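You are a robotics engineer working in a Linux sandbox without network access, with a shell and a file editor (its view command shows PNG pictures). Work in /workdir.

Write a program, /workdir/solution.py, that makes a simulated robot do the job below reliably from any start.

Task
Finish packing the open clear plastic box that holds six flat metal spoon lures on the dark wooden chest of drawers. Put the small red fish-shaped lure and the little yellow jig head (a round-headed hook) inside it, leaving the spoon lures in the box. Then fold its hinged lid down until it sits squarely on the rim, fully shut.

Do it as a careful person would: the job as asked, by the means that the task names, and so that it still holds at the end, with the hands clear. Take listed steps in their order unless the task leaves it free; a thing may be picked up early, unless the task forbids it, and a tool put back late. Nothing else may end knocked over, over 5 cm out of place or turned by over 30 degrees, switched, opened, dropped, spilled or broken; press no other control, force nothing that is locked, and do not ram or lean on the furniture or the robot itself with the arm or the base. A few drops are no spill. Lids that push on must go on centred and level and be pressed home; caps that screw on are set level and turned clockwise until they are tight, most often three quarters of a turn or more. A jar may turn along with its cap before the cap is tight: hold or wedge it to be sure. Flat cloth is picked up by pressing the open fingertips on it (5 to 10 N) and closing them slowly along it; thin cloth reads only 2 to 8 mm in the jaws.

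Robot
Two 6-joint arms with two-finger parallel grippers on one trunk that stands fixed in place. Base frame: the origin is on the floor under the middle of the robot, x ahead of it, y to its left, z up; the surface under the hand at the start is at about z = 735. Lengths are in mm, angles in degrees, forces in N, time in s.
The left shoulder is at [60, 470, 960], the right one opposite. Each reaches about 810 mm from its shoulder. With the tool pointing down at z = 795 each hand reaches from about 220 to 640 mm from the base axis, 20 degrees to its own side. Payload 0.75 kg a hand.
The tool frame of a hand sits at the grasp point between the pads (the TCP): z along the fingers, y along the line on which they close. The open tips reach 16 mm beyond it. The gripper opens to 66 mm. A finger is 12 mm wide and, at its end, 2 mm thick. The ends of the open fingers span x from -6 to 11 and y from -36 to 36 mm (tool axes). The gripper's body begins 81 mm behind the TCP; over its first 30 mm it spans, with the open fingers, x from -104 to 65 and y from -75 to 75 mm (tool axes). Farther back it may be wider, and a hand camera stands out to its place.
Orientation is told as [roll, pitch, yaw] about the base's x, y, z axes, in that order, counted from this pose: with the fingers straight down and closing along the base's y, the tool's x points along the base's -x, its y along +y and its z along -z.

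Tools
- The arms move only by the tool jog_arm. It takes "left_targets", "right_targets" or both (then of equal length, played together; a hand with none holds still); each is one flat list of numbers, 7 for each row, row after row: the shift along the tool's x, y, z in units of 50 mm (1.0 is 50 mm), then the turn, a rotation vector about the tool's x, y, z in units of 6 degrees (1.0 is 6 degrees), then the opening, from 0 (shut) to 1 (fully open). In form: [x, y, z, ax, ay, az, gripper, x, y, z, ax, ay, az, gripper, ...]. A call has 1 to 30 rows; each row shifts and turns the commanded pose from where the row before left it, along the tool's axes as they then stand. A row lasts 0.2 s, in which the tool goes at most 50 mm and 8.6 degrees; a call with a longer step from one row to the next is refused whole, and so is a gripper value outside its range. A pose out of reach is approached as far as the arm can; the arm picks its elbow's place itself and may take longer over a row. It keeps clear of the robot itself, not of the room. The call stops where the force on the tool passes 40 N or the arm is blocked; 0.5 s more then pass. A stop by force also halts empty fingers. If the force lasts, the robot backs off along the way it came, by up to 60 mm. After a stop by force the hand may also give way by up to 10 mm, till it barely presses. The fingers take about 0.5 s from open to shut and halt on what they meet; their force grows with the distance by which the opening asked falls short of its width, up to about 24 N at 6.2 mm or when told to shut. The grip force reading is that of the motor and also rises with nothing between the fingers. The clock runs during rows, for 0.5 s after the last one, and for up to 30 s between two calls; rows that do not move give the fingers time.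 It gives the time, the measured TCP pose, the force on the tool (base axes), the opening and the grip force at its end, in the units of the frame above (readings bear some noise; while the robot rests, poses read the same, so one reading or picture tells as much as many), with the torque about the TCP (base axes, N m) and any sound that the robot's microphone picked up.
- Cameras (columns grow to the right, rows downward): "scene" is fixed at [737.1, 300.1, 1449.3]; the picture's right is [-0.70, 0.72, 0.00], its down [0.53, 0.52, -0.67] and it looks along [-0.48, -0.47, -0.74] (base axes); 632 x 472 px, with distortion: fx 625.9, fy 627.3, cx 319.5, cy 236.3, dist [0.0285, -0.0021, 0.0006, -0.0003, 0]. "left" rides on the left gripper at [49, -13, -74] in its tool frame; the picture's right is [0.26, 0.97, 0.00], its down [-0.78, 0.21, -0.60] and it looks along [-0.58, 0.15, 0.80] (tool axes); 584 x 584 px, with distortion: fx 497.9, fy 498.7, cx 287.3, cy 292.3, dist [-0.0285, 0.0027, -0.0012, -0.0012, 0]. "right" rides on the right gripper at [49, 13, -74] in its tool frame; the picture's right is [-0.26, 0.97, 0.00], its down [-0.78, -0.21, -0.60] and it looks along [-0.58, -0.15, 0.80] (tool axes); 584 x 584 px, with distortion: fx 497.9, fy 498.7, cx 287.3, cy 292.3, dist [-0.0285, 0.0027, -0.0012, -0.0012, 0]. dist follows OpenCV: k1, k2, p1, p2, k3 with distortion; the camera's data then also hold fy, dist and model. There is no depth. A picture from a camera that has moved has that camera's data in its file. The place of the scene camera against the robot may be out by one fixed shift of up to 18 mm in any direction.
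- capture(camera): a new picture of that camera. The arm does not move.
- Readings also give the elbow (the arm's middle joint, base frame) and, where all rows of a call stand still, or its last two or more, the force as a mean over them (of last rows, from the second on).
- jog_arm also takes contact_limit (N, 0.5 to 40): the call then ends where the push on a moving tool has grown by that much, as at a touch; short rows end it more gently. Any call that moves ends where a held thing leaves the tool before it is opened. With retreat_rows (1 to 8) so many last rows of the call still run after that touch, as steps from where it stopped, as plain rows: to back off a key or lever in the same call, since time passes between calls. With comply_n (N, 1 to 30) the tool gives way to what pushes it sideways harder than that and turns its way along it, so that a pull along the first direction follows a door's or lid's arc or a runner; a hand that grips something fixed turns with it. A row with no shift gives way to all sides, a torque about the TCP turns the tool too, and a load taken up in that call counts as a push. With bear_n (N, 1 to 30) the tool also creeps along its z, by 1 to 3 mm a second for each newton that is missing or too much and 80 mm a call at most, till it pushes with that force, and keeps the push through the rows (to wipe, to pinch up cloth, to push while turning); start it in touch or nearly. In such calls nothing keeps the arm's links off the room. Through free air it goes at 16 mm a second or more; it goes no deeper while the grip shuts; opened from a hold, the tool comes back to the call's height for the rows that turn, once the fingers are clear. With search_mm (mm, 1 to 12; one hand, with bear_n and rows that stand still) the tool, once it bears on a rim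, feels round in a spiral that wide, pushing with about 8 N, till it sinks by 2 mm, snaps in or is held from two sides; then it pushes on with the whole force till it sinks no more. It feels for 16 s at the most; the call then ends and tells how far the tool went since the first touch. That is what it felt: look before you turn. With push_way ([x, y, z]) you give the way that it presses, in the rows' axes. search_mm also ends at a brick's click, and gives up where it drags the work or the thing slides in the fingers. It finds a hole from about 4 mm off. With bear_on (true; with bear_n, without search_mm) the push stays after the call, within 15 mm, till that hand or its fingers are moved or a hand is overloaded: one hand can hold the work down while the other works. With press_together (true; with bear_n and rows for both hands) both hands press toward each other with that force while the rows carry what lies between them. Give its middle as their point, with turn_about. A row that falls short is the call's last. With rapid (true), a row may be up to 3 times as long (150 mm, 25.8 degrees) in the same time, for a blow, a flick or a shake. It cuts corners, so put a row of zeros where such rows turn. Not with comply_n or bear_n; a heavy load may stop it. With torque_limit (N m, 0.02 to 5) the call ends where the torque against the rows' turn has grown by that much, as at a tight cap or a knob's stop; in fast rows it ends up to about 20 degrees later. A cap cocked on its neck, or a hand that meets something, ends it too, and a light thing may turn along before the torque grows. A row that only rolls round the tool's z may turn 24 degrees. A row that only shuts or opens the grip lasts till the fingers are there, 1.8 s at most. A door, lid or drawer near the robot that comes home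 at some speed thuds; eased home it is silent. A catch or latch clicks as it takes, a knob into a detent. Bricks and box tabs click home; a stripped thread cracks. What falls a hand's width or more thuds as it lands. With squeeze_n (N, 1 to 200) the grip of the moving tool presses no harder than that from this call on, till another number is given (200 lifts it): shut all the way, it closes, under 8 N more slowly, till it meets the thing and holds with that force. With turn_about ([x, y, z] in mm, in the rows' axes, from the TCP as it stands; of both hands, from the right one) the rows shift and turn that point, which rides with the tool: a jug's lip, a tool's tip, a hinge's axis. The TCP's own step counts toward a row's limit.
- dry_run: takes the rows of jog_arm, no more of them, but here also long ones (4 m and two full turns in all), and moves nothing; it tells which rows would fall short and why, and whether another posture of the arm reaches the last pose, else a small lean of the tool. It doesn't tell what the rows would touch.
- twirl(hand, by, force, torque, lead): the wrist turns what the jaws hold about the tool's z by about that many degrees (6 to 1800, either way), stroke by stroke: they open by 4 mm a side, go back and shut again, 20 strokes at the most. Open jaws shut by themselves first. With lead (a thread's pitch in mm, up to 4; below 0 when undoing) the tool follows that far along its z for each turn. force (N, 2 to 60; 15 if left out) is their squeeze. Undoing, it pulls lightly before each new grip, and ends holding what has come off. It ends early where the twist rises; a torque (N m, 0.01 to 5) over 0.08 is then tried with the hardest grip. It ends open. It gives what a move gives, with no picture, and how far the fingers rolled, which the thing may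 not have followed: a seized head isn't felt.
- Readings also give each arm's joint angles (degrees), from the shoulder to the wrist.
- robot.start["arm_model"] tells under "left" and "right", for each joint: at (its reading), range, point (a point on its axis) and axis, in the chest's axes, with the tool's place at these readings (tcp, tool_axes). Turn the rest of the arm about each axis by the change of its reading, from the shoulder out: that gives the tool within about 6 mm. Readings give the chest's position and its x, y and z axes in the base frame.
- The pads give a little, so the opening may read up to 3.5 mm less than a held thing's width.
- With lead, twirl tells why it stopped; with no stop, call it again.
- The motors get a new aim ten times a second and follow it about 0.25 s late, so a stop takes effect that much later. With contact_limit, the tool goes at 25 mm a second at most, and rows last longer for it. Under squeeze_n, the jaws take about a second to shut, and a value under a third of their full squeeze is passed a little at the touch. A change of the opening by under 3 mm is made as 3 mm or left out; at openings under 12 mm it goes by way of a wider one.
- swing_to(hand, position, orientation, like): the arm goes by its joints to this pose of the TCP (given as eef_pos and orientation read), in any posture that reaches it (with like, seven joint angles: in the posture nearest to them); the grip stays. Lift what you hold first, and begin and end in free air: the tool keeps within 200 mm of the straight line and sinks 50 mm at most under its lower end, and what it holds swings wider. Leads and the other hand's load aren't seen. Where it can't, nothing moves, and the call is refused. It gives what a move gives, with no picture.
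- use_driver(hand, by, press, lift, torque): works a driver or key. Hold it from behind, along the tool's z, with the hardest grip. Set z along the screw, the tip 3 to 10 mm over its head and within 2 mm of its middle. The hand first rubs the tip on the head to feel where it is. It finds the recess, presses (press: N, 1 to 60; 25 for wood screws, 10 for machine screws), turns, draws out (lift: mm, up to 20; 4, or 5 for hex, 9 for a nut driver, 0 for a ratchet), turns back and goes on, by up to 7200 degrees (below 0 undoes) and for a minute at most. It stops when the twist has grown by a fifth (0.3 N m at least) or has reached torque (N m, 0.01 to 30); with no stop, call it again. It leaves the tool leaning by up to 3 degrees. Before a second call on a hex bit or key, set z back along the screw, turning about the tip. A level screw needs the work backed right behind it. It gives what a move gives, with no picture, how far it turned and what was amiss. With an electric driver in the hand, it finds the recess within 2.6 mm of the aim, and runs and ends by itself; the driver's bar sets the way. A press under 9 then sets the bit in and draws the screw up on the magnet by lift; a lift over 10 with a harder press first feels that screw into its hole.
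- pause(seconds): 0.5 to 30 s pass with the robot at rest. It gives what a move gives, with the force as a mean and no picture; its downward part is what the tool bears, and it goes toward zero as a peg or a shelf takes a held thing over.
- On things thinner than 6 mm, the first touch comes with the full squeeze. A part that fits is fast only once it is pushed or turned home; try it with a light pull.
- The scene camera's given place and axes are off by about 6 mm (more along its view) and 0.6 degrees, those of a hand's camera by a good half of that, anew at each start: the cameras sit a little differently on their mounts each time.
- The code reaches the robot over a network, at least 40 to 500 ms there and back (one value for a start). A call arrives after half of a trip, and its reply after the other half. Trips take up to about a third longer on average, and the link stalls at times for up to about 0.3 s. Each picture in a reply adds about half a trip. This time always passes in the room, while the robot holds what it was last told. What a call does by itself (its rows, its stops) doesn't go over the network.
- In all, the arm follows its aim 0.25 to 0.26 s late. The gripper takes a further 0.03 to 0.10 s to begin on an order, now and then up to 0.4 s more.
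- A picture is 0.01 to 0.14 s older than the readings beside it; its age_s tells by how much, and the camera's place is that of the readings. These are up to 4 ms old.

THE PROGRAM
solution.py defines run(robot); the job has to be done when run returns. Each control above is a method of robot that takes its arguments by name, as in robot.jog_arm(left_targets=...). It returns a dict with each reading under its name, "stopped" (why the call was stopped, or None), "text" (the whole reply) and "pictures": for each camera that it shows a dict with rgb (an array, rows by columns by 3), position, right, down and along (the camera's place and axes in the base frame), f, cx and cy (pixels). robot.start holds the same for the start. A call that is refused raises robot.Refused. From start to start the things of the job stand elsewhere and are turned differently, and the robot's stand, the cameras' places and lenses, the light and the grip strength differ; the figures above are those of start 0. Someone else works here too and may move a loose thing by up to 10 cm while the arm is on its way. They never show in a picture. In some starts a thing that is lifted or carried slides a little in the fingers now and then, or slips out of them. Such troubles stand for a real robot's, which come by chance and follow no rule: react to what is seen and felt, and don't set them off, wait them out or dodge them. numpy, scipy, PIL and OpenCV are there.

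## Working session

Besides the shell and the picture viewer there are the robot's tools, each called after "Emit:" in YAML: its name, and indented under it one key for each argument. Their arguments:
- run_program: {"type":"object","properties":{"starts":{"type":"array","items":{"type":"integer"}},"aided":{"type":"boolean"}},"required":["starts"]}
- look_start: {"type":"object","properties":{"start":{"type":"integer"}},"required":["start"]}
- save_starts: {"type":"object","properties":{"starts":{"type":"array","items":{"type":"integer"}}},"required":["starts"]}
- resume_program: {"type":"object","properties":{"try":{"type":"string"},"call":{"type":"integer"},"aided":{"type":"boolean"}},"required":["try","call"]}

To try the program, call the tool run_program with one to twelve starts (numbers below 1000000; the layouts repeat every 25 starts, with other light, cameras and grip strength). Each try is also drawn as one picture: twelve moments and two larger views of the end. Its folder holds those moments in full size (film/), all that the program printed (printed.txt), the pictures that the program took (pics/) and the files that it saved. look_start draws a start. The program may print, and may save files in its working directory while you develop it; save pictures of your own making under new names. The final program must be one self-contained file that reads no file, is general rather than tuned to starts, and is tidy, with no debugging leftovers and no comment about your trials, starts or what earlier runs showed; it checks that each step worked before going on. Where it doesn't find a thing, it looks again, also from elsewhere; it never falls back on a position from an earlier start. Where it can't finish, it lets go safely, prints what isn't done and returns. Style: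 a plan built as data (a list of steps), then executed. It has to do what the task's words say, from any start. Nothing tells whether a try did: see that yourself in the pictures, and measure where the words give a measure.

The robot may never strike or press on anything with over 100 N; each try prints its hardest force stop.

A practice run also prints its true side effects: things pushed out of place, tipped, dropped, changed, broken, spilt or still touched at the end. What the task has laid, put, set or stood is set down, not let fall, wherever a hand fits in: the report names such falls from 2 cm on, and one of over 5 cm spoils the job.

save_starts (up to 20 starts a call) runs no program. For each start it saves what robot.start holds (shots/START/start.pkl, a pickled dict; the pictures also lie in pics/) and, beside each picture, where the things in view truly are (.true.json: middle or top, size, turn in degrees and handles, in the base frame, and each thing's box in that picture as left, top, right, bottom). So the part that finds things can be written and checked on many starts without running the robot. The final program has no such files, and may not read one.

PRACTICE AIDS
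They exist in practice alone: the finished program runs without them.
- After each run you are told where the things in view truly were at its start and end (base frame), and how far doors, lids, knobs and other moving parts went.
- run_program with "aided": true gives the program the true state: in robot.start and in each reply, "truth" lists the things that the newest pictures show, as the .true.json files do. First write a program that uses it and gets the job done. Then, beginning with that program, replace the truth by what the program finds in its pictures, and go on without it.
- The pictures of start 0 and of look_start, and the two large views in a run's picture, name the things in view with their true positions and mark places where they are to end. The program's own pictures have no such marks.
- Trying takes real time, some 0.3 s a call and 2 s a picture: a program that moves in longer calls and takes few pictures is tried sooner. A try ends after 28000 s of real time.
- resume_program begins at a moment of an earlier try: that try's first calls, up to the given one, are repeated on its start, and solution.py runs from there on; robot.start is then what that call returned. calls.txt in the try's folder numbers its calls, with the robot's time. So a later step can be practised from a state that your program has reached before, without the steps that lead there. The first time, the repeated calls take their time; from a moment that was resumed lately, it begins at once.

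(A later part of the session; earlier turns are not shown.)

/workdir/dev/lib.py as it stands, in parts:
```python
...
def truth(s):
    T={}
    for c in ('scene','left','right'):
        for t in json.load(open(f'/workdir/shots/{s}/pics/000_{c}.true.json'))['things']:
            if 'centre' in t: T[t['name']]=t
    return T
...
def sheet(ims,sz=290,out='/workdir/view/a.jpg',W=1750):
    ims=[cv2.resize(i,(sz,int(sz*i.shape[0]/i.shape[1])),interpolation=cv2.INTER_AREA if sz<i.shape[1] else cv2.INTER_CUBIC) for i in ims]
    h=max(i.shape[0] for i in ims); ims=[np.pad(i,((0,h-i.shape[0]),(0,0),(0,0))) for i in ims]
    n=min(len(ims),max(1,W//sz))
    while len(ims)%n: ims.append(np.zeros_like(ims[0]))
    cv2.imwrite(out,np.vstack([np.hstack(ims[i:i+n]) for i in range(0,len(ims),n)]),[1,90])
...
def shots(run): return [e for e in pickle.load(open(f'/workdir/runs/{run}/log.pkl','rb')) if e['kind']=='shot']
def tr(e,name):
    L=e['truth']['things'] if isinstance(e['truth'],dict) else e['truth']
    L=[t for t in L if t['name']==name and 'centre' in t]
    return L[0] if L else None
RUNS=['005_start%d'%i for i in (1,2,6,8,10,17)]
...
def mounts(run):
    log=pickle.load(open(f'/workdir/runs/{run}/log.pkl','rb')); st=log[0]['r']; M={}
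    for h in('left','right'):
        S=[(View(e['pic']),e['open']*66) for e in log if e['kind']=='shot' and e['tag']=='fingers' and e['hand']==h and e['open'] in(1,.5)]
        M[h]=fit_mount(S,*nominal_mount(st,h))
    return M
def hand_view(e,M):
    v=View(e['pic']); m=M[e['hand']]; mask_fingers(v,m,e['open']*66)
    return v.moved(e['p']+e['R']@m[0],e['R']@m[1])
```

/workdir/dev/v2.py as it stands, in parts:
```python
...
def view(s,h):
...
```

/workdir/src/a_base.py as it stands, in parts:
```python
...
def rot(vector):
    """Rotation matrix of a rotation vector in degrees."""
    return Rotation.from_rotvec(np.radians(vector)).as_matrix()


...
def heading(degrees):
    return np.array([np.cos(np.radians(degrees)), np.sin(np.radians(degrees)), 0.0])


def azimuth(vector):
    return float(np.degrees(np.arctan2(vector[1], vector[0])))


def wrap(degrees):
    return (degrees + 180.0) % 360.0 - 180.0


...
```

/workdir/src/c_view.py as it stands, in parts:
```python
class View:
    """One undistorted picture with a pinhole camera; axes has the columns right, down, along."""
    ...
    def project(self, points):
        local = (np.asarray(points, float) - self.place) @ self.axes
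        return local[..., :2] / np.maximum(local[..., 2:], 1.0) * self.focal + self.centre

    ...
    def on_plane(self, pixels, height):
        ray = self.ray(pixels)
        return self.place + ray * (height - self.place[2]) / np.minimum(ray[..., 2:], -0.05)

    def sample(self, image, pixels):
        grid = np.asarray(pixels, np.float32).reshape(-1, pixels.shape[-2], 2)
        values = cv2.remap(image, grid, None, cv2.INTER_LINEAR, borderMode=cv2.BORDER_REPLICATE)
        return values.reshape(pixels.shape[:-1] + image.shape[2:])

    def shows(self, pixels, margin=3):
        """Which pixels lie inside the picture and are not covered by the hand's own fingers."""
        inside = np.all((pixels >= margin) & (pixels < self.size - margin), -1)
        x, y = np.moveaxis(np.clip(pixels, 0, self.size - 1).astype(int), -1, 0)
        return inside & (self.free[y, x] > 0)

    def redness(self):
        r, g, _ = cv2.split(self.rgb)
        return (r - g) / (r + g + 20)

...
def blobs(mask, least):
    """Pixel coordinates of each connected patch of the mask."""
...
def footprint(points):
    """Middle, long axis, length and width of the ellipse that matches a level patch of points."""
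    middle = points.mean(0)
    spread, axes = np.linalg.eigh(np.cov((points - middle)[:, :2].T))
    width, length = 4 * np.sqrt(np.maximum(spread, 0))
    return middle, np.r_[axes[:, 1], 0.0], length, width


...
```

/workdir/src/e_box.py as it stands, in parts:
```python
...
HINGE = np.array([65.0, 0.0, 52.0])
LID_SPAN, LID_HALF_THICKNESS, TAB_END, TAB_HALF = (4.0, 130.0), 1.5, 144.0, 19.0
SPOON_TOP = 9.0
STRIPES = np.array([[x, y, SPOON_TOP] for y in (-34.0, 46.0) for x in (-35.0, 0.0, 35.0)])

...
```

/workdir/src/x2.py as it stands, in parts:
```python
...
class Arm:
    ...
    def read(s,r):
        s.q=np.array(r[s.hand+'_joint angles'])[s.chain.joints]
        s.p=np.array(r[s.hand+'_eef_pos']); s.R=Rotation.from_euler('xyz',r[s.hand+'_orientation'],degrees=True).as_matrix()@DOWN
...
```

View /workdir/view/red.jpg

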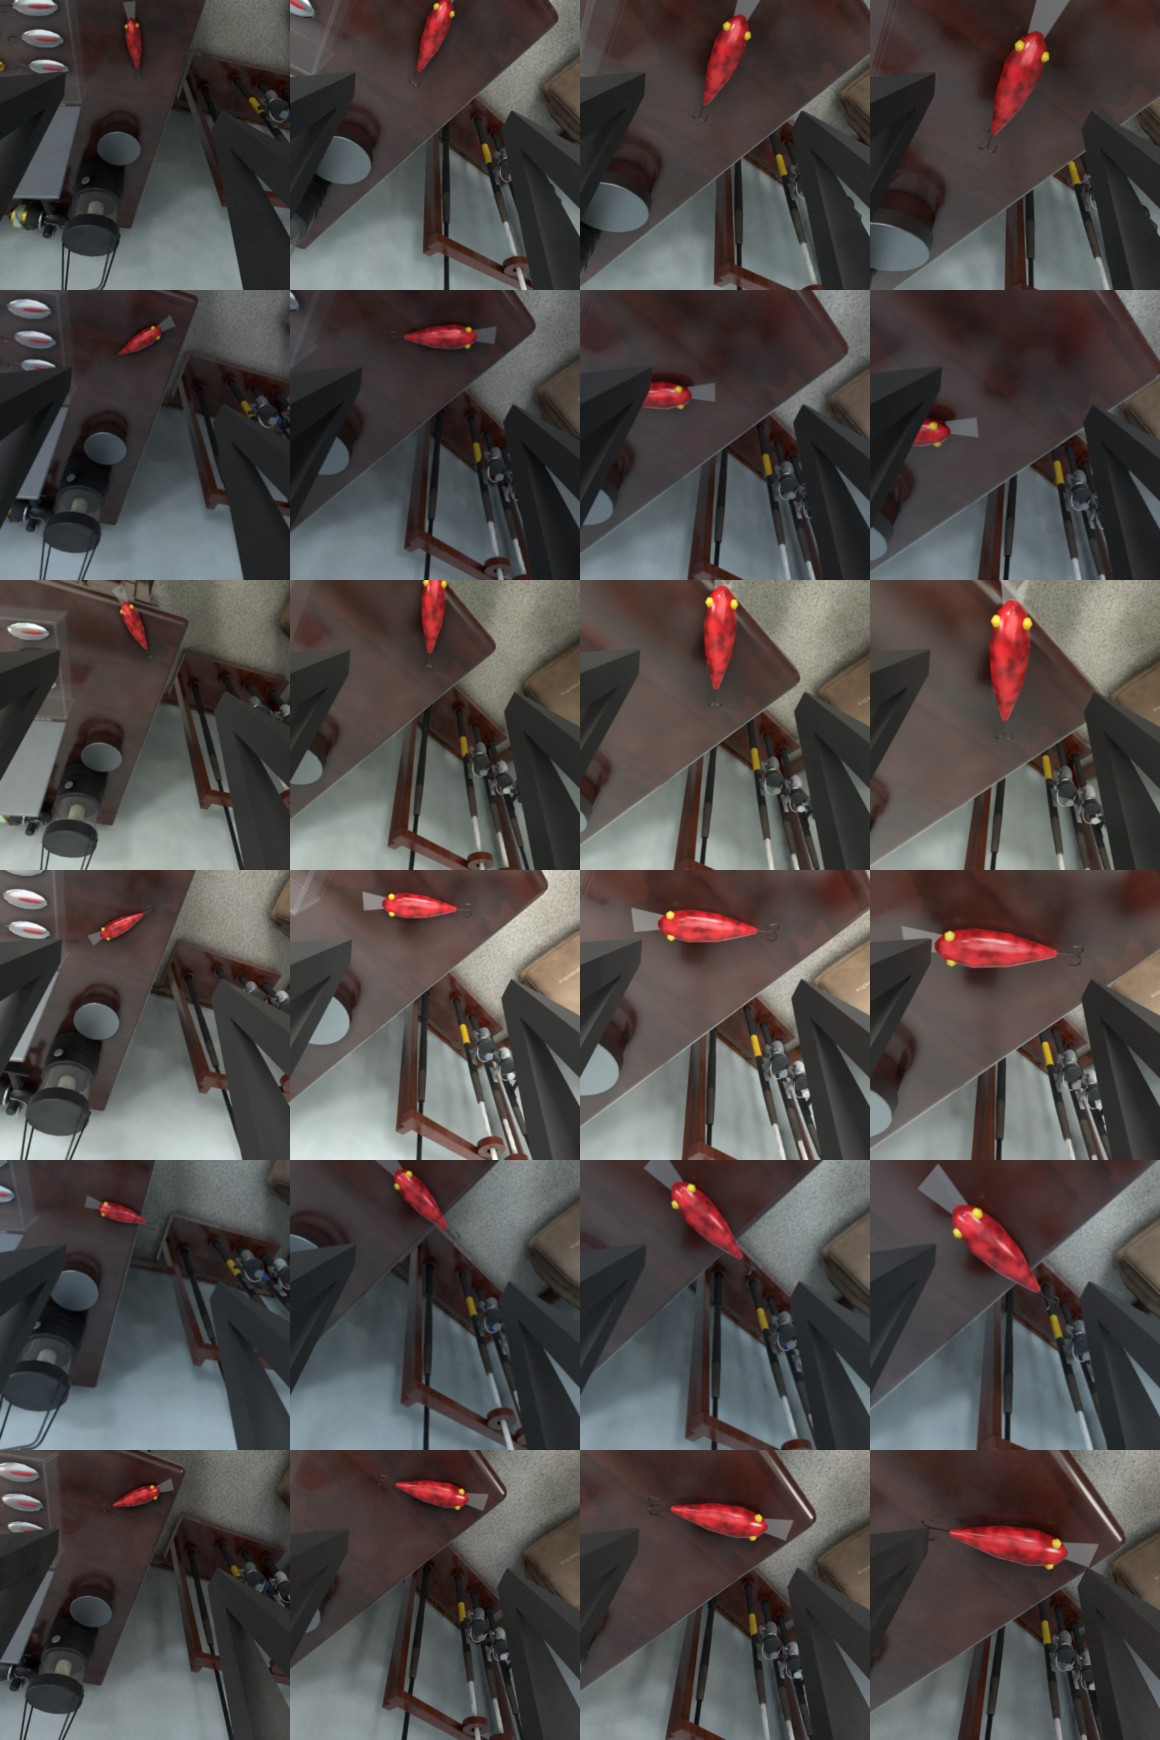

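View /workdir/view/jig.jpg

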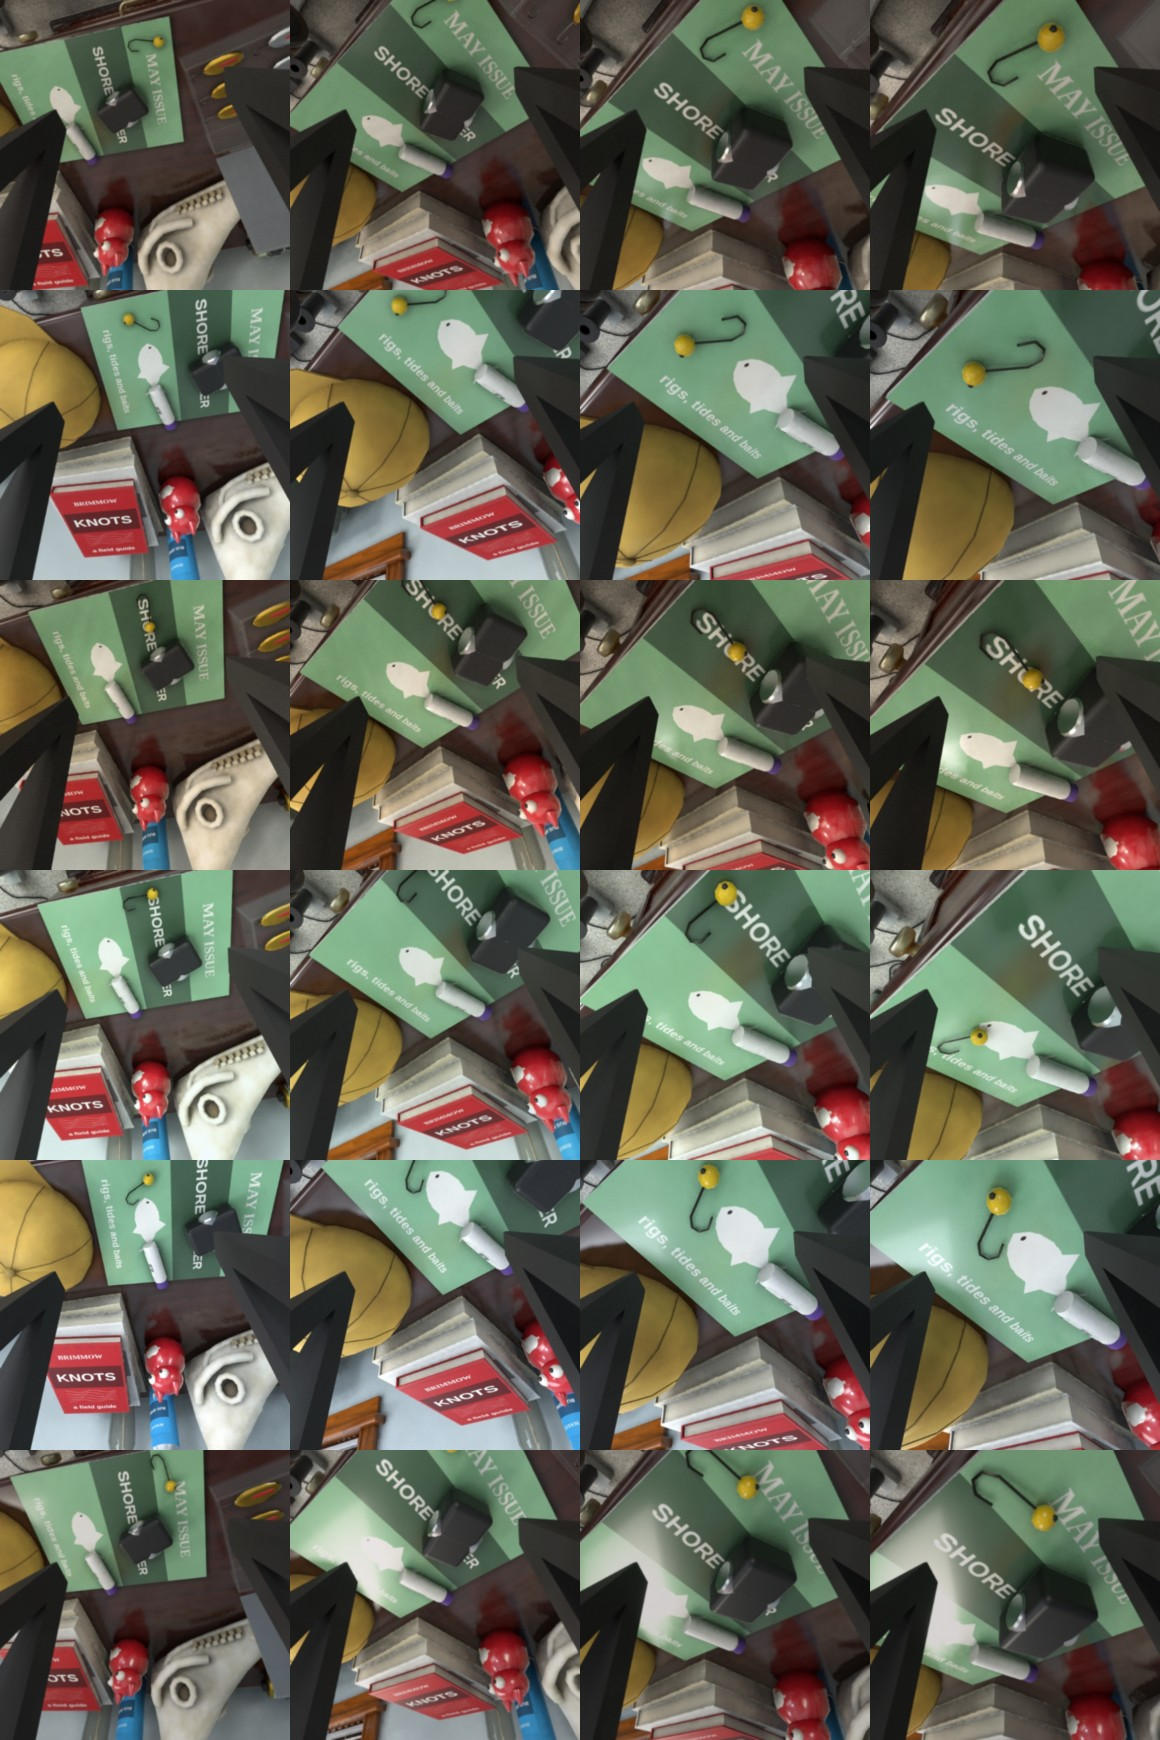

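```bash
cd /workdir; cat > dev/u2.py <<'E'
exec(open('/workdir/dev/lib.py').read())
ims=[]
for run,k in (('005_start8',3),('005_start6',3),('005_start1',3),('005_start17',3)):
    e=[e for e in shots(run) if e['tag']=='red'][k]
    v=View(e['pic']); red=v.redness(); m=(red>0.35)
    px=max(blobs(m,50),key=len); c=px.mean(0).astype(int)
    im=np.pad(e['pic']['rgb'][:,:,::-1],((200,200),(200,200),(0,0)))[c[1]+30:c[1]+370,c[0]+30:c[0]+370]
    ims.append(im)
for run,k in (('005_start1',3),('005_start10',3),('005_start17',3),('005_start6',3)):
    e=[e for e in shots(run) if e['tag']=='jig'][k]
    v=View(e['pic']); c=v.project(tr(e,'yellow jig head')['centre']).astype(int)
    im=np.pad(e['pic']['rgb'][:,:,::-1],((200,200),(200,200),(0,0)))[c[1]+70:c[1]+330,c[0]+70:c[0]+330]
    ims.append(im)
sheet(ims,sz=430)
E
python dev/u2.py
```

```text
(no output)
```

View /workdir/view/a.jpg

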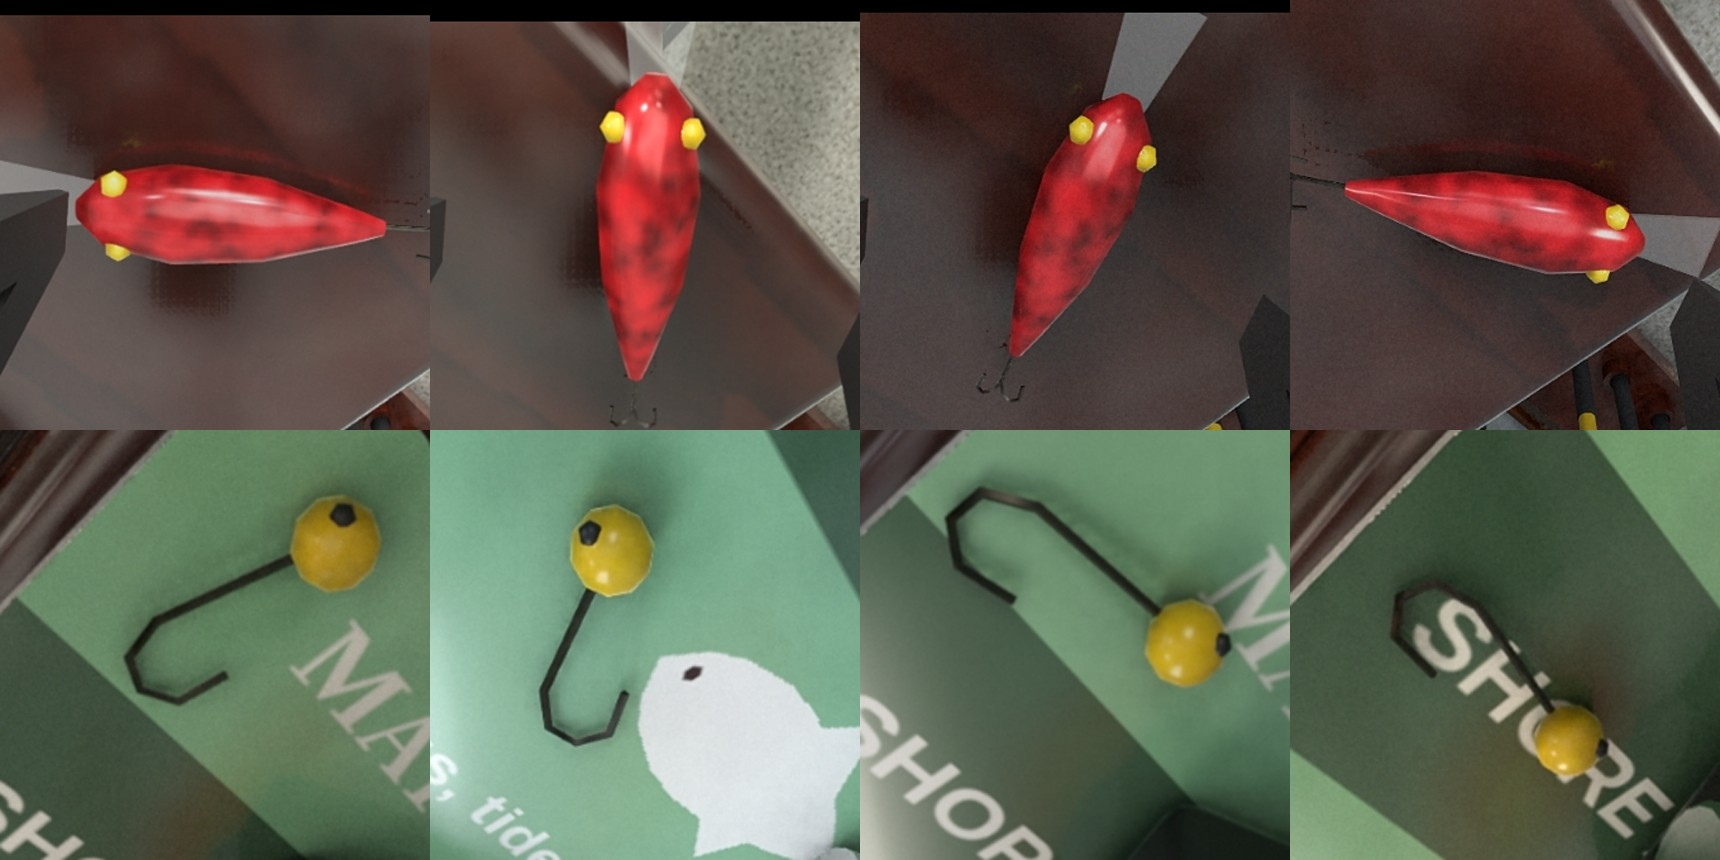

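```bash
cd /workdir; python - <<'E'
import re
s=open('src/e_box.py').read()
s=s.replace("LID_SPAN, LID_HALF_THICKNESS, TAB_END, TAB_HALF = (4.0, 130.0), 1.5, 144.0, 19.0","LID_SPAN, LID_HALF_THICKNESS, TAB_END, TAB_HALF = (4.3, 129.8), 1.0, 144.0, 19.0")
s=s.replace("SPOON_TOP = 9.0","SPOON_TOP = 9.5")
s=s.replace("for y in (-34.0, 46.0)","for y in (-34.0, 46.0)")
open('src/e_box.py','w').write(s)
E
cat > src/f_lure.py <<'E'


def rings(profile):
    """Points of a body of revolution about x, from (x, radius) pairs."""
    around = np.radians(np.arange(0, 360, 15))
    return np.vstack([np.c_[np.full(len(around), x), r * np.cos(around), r * np.sin(around)] for x, r in profile])


class Lure:
    """What is known of a lure. Its frame has its origin where it is gripped and x toward its hook."""

    def __init__(self, name, profile, signal):
        self.name, self.signal = name, signal
        self.body = rings(profile)
        self.radius = max(r for _, r in profile)
        self.length = np.ptp(self.body[:, 0])


def red_signal(view):
    r, g, b = cv2.split(view.rgb)
    return (r - g) * (b < g + 0.45 * (r - g)) * (g < b + 0.45 * (r - g))


def yellow_signal(view):
    r, g, b = cv2.split(view.rgb)
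    return np.minimum(r, g) - b - np.maximum(g - r, 0) - 2 * np.maximum(r - 1.5 * g, 0)


CRANKBAIT = Lure("red lure", [(-22, 2.5), (-16, 6.7), (-4, 9.0), (14, 8.0), (29, 4.3), (38, 1.5)], red_signal)
JIG = Lure("jig head", [(-6.8 * np.cos(a), 6.8 * np.sin(a)) for a in np.linspace(0, np.pi, 13)], yellow_signal)
COMPASS = np.array([heading(a)[:2] for a in range(0, 360, 10)]).T


def fit_body(view, lure, pixels, height, doubt):
    """Place and heading of a lure whose outline matches a patch of pixels, and the mismatch in mm."""
    extents = pixels @ COMPASS
    ends = pixels[extents.argmax(0)]
    extents = extents.max(0) + 0.3
    seen = view.shows(ends + 2.5 * COMPASS.T, 1) & np.all([view.shows(ends + step, 1) for step in 2 * COMPASS.T[::9]], 0)
    if seen.mean() < 0.55:
        return None
    middle, axis, _, _ = footprint(view.on_plane(pixels, height))
    pixel_mm = np.linalg.norm(middle - view.place) / view.focal[0]

    def misses(x):
        outline = view.project(x[:3] + lure.body @ rot([0, 0, x[3]]).T)
        return ((outline @ COMPASS).max(0) - extents)[seen]

    headings = [azimuth(axis), azimuth(-axis)] if lure.length > 3 * lure.radius else [0.0]
    fit = min((least_squares(lambda x: np.r_[misses(x) / 3, (x[2] - height) / doubt, (x[3] - yaw) / 60],
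                             np.r_[middle, yaw], loss="soft_l1") for yaw in headings), key=lambda fit: fit.cost)
    miss = np.abs(misses(fit.x))
    return dict(place=fit.x[:3], yaw=fit.x[3], miss=float(np.percentile(miss, 80) * pixel_mm), pixel_mm=pixel_mm, whole=bool(seen.all()),extents=extents,seen=seen)


def find_bodies(view, lure, height, doubt=4.0):
    """All patches of the lure's colour and shape that lie at about the height, best first."""
    signal, found, tried = lure.signal(view) * view.free, [], np.zeros(view.free.shape, bool)
    for level in (85, 60, 42):
        for pixels in blobs(signal > level, 10):
            x, y = pixels.astype(int).T
            _, _, length, width = footprint(view.on_plane(pixels, height))
            if tried[y, x].any() or not (0.45 * lure.length < length < 1.8 * lure.length
                                         and lure.radius < width < 4 * lure.radius):
                continue
            edge = 0.45 * np.percentile(signal[y, x], 60)
            labels = cv2.connectedComponents((signal > edge).astype(np.uint8), connectivity=4)[1]
            patch = labels == np.bincount(labels[y, x], labels[y, x] > 0).argmax()
            tried |= patch
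            fit = fit_body(view, lure, np.argwhere(patch)[:, ::-1].astype(float), height, doubt)
            if fit:
                fit['level']=edge/0.45
                found.append(fit)
    return sorted(found, key=lambda fit: fit["miss"])
E
cat > dev/u3.py <<'E'
exec(open('/workdir/dev/lib.py').read())
import time
data=[]
for run in RUNS:
    M=mounts(run)
    for e in shots(run):
        if e['tag'] not in('red','jig'): continue
        v=hand_view(e,M); L,name,h=(CRANKBAIT,'red crankbait',744) if e['tag']=='red' else (JIG,'yellow jig head',745.5)
        t0=time.time(); F=find_bodies(v,L,h,30); t=tr(e,name)
        print(run,e['tag'],int(e['p'][2]-744),'%.2f'%(time.time()-t0),t and (t['centre'],t['yaw']),[(np.round(f['place'],1).tolist(),round(wrap(f['yaw'])),round(f['miss'],2),int(f['level']),int(f['whole'])) for f in F])
        if F: data.append((e['tag'],run,v.place,v.axes,v.focal,v.centre,F[0]))
pickle.dump(data,open('/workdir/dev/lurefits.pkl','wb'))
E
python dev/u3.py
```

```text
005_start1 jig 229 0.02 ([313.0, -225.0, 744.0], -109.0) [([331.6, -214.3, 706.6], 3, 0.31, 106, 1)]
005_start1 jig 135 0.01 ([313.0, -225.0, 744.0], -109.0) []
005_start1 jig 76 0.01 ([313.0, -225.0, 744.0], -109.0) [([323.5, -208.5, 721.4], 4, 0.17, 105, 1)]
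005_start1 jig 46 0.01 ([313.0, -225.0, 744.0], -109.0) [([321.8, -207.4, 726.3], 0, 0.1, 97, 1)]
005_start1 red 237 0.01 ([361.0, 60.0, 744.0], 19.0) [([347.0, 59.1, 733.7], 22, 0.29, 110, 1)]
005_start1 red 135 0.02 ([361.0, 60.0, 744.0], 19.0) [([348.6, 57.2, 744.3], 22, 0.22, 123, 0)]
005_start1 red 76 0.02 ([361.0, 60.0, 744.0], 19.0) [([351.6, 58.9, 741.9], 22, 0.3, 121, 1)]
005_start1 red 41 0.02 ([361.0, 60.0, 744.0], 19.0) [([352.8, 59.6, 741.8], 22, 0.4, 119, 1)]
005_start2 jig 228 0.03 ([408.0, -345.0, 744.0], 49.0) [([405.9, -367.7, 697.1], 2, 0.26, 110, 1)]
005_start2 jig 136 0.02 ([408.0, -345.0, 744.0], 49.0) [([405.3, -372.9, 709.0], 2, 0.14, 110, 1)]
005_start2 jig 75 0.04 ([408.0, -345.0, 744.0], 49.0) [([406.4, -374.0, 718.8], -1, 0.14, 105, 1)]
005_start2 jig 47 0.02 ([408.0, -345.0, 744.0], 49.0) [([407.3, -374.6, 723.9], 0, 0.1, 103, 1)]
005_start2 red 235 0.02 ([444.0, 76.0, 744.0], -44.0) [([434.5, 87.3, 735.9], -45, 0.38, 107, 1)]
005_start2 red 135 0.01 ([444.0, 76.0, 744.0], -44.0) [([435.5, 85.8, 742.6], -45, 0.35, 112, 1)]
005_start2 red 73 0.02 ([497.0, 54.0, 744.0], -44.0) [([492.1, 63.6, 739.0], -47, 0.24, 121, 0)]
005_start2 red 40 0.00 ([513.0, 48.0, 744.0], -45.0) []
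005_start6 jig 227 0.02 ([365.0, -331.0, 744.0], 168.0) [([381.4, -333.9, 699.8], -3, 0.44, 111, 1)]
005_start6 jig 134 0.02 ([365.0, -331.0, 744.0], 168.0) [([387.3, -343.5, 709.2], -3, 0.21, 108, 1)]
005_start6 jig 76 0.02 ([365.0, -331.0, 744.0], 168.0) [([392.0, -344.1, 717.6], 11, 0.15, 105, 1)]
005_start6 jig 47 0.02 ([365.0, -331.0, 744.0], 168.0) [([394.6, -344.2, 722.1], -6, 0.25, 105, 1)]
005_start6 red 237 0.01 ([352.0, 18.0, 744.0], 41.0) [([341.1, 13.6, 743.0], 41, 0.38, 116, 1)]
005_start6 red 136 0.04 ([352.0, 18.0, 744.0], 41.0) [([344.1, 14.5, 739.8], 41, 0.27, 128, 0), ([363.7, 38.8, 915.5], -120, 23.13, 45, 0)]
005_start6 red 75 0.02 ([352.0, 18.0, 744.0], 41.0) [([344.3, 13.0, 745.0], 41, 0.32, 141, 1)]
005_start6 red 41 0.02 ([352.0, 18.0, 744.0], 41.0) [([344.7, 12.9, 745.1], 41, 0.3, 138, 1)]
005_start8 jig 230 0.02 ([354.0, -297.0, 744.0], -94.0) [([349.2, -289.6, 699.1], 4, 0.31, 133, 1)]
005_start8 jig 137 0.01 ([354.0, -297.0, 744.0], -94.0) []
005_start8 jig 77 0.02 ([354.0, -297.0, 744.0], -94.0) [([355.1, -293.0, 722.3], -6, 0.15, 131, 1)]
005_start8 jig 47 0.02 ([387.0, -371.0, 744.0], -115.0) [([404.3, -384.3, 722.9], 4, 0.16, 119, 1)]
005_start8 red 237 0.01 ([422.0, 65.0, 744.0], 133.0) [([435.6, 48.2, 742.8], 132, 0.36, 124, 1)]
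005_start8 red 136 0.04 ([422.0, 65.0, 744.0], 133.0) [([431.3, 51.6, 741.6], 131, 0.39, 149, 1), ([421.7, 75.2, 925.5], -122, 17.77, 48, 0)]
005_start8 red 75 0.02 ([422.0, 65.0, 744.0], 133.0) [([428.4, 52.7, 741.3], 131, 0.37, 149, 1)]
005_start8 red 39 0.02 ([422.0, 65.0, 744.0], 133.0) [([427.1, 53.1, 741.3], 131, 0.27, 137, 1)]
005_start10 jig 230 0.03 ([376.0, -353.0, 744.0], -64.0) [([366.2, -341.7, 692.2], -7, 0.36, 124, 1)]
005_start10 jig 136 0.01 ([376.0, -353.0, 744.0], -64.0) []
005_start10 jig 77 0.02 ([376.0, -353.0, 744.0], -64.0) [([369.0, -348.3, 716.9], 2, 0.13, 116, 1)]
005_start10 jig 48 0.02 ([376.0, -353.0, 744.0], -64.0) [([369.9, -349.6, 722.6], 0, 0.15, 113, 1)]
005_start10 red 236 0.02 ([448.0, 108.0, 744.0], 87.0) [([447.5, 88.6, 742.3], 87, 0.42, 106, 1)]
005_start10 red 135 0.02 ([448.0, 108.0, 744.0], 87.0) [([447.1, 92.1, 741.7], 87, 0.51, 110, 1)]
005_start10 red 74 0.02 ([448.0, 108.0, 744.0], 87.0) [([446.7, 94.1, 743.6], 87, 0.37, 119, 1)]
005_start10 red 38 0.02 ([448.0, 108.0, 744.0], 87.0) [([446.0, 95.7, 743.1], 87, 0.41, 126, 1)]
005_start17 jig 228 0.02 ([362.0, -238.0, 744.0], -172.0) [([380.2, -212.2, 704.8], 2, 0.22, 112, 1)]
005_start17 jig 137 0.00 ([362.0, -238.0, 744.0], -172.0) []
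005_start17 jig 76 0.02 ([362.0, -238.0, 744.0], -172.0) [([381.4, -230.0, 720.6], -16, 0.17, 110, 1)]
005_start17 jig 47 0.02 ([362.0, -238.0, 744.0], -172.0) [([382.4, -232.5, 725.5], 8, 0.17, 110, 1)]
005_start17 red 239 0.01 ([377.0, 83.0, 744.0], -54.0) [([366.8, 92.9, 740.4], -57, 0.36, 123, 1)]
005_start17 red 138 0.01 ([377.0, 83.0, 744.0], -54.0) [([368.4, 92.6, 744.5], -56, 0.34, 135, 1)]
005_start17 red 77 0.02 ([377.0, 83.0, 744.0], -54.0) [([370.1, 92.2, 745.3], -57, 0.28, 142, 1)]
005_start17 red 43 0.02 ([377.0, 83.0, 744.0], -54.0) [([371.3, 92.4, 745.2], -57, 0.27, 135, 1)]
```

```bash
cd /workdir; cat > dev/u4.py <<'E'
exec(open('/workdir/dev/lib.py').read())
data=pickle.load(open('/workdir/dev/lurefits.pkl','rb'))
def proj(d,P):
    l=(P-d[2])@d[3]; return l[:,:2]/l[:,2:]*d[4]+d[5]
R=[d for d in data if d[0]=='red']
def prof(p): return [(-22,p[0]),(p[1],p[2]),(p[3],p[4]),(p[5],p[6]),(p[7],p[8]),(38,p[9])]
def res(x):
    B=rings(prof(x)); out=[]
    for i,d in enumerate(R):
        y=x[11+4*i:15+4*i]; f=d[6]
        out.append(((proj(d,y[:3]+B@rot([0,0,y[3]]).T)@COMPASS).max(0)-f['extents']-x[10])[f['seen']])
        out.append([(y[2]-744)/3])
    return np.concatenate(out)
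x0=np.r_[2.5,-16,6.7,-4,9,14,8,29,4.3,1.5,0,np.concatenate([np.r_[d[6]['place'],d[6]['yaw']] for d in R])]
r=least_squares(res,x0,loss='soft_l1',max_nfev=30); print(r.x[:11],np.std(r.fun),np.std(res(x0))); print(r.x[11:].reshape(-1,4)[:,2])
J=[d for d in data if d[0]=='jig']
S=JIG.body/6.8
def res(x):
    out=[]
    for i,d in enumerate(J):
        y=x[8+2*i:10+2*i]; f=d[6]
        out.append(((proj(d,np.r_[y,745+x[2+RUNS.index(d[1])]]+S*x[0])@COMPASS).max(0)-f['extents']-x[1])[f['seen']])
    return np.concatenate(out+[x[2:8]/0.5])
x0=np.r_[6,0,np.zeros(6),np.concatenate([d[6]['place'][:2] for d in J])]
r=least_squares(res,x0,loss='soft_l1'); print(r.x[:8],np.std(r.fun))
E
python dev/u4.py; python - <<'E'
exec(open('/workdir/dev/lib.py').read())
seen={}
for s in range(25):
    T=truth(s); b=np.array(T['clear lure box']['centre'])
    for n,t in T.items():
        if 'spoon' in n or 'size' not in t: continue
        seen.setdefault(n,[]).append([*(np.array(t['centre'])-b)[:2],*t['size'],t.get('yaw',0),*t.get('foot_top_z',[0,0])])
for n,v in seen.items():
    v=np.array(v); print(n,len(v),v.min(0),v.max(0))
E
```

```text
[  1.95 -17.34   6.45  -3.17   9.45  12.1    8.4   32.77   3.41   1.37   0.38] 0.4766906538547241 0.7477429401804677
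[738.08 743.91 743.07 742.65 740.17 744.44 737.06 746.21 741.2  746.1  745.82 745.85 743.37 742.37 742.09 745.47 743.51 744.64 743.84 743.95 746.19 746.39 746.07]
[ 5.68 -0.18  1.05 -0.37 -0.39 -0.   -0.43  0.36] 0.475396697056292
red crankbait 25 [ -83.  128.   60.   18.   18. -149.  735.  753.] [ 32. 202.  60.  18.  18. 166. 735. 753.]
yellow jig head 25 [ -85. -267.   43.   22.   14. -172.  736.  752.] [ -28. -135.   43.   22.   14.  168.  736.  752.]
line counter 25 [  -5. -180.   40.   60.   30.   20.  739.  769.] [  -5. -180.   40.   60.   30.   20.  739.  769.]
clear lure box 25 [  0.   0. 176. 126.  50. -80. 735. 785.] [  0.   0. 176. 126.  50. -80. 735. 785.]
fishing magazine 20 [ -15. -215.  170.  220.    4.   -3.  735.  739.] [ -15. -215.  170.  220.    4.   -3.  735.  739.]
lip balm 14 [  38. -254.   17.   17.   68. -114.  739.  756.] [  38. -254.   17.   17.   68. -114.  739.  756.]
split shot tin lid 24 [125. 155.  66.  66.  13.   0. 755. 768.] [125. 155.  66.  66.  13.   0. 755. 768.]
split shot tin 19 [125. 155.  60.  60.  30.   0. 735. 765.] [125. 155.  60.  60.  30.   0. 735. 765.]
yellow cap 5 [ -34. -422.  156.  200.   78.  -62.  735.  813.] [ -34. -422.  156.  200.   78.  -62.  735.  813.]
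camping lantern 5 [215. 135.  86.  80. 203. -60. 735. 938.] [215. 135.  86.  80. 203. -60. 735. 938.]
knots book 1 [ 208. -390.  125.  190.   16.   84.  789.  805.] [ 208. -390.  125.  190.   16.   84.  789.  805.]
red owl figurine 2 [ 215. -260.   70.   70.   93.  -55.  735.  828.] [ 215. -260.   70.   70.   93.  -55.  735.  828.]
pond life book 1 [ 204. -390.  150.  220.   26.   88.  763.  789.] [ 204. -390.  150.  220.   26.   88.  763.  789.]
turkey feather 1 [ 330. -333.   72.    5.  300.  130.  737. 1041.] [ 330. -333.   72.    5.  300.  130.  737. 1041.]
```

```bash
cd /workdir; python - <<'E'
s=open('src/f_lure.py').read()
s=s.replace("[(-22, 2.5), (-16, 6.7), (-4, 9.0), (14, 8.0), (29, 4.3), (38, 1.5)]","[(-22, 2.0), (-17.3, 6.3), (-3.2, 9.2), (12, 8.2), (32.8, 3.3), (38, 1.3)]")
s=s.replace("6.8","5.72")
open('src/f_lure.py','w').write(s)
E
cat > dev/u5.py <<'E'
exec(open('/workdir/dev/lib.py').read())
ims=[]
for run in RUNS:
    M=mounts(run)
    for e in [e for e in shots(run) if e['tag']=='jig'][2:]:
        v=hand_view(e,M); F=find_bodies(v,JIG,745,3); t=tr(e,'yellow jig head')
        if not F: continue
        g=np.stack(np.meshgrid(np.arange(-12,48,.2),-np.arange(-30,30,.2)),-1); P=np.concatenate([g,np.full(g.shape[:2]+(1,),-2.)],-1)
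        im=v.sample(v.rgb,v.project(F[0]['place']+P@rot([0,0,t['yaw']]).T))[:,:,::-1].astype(np.uint8).copy()
        for k in range(10,300,50): im[:,k]=255
        for k in range(0,300,50): im[k]=255
        ims.append(im)
sheet(ims,sz=290)
E
python dev/u5.py
```

```text
(no output)
```

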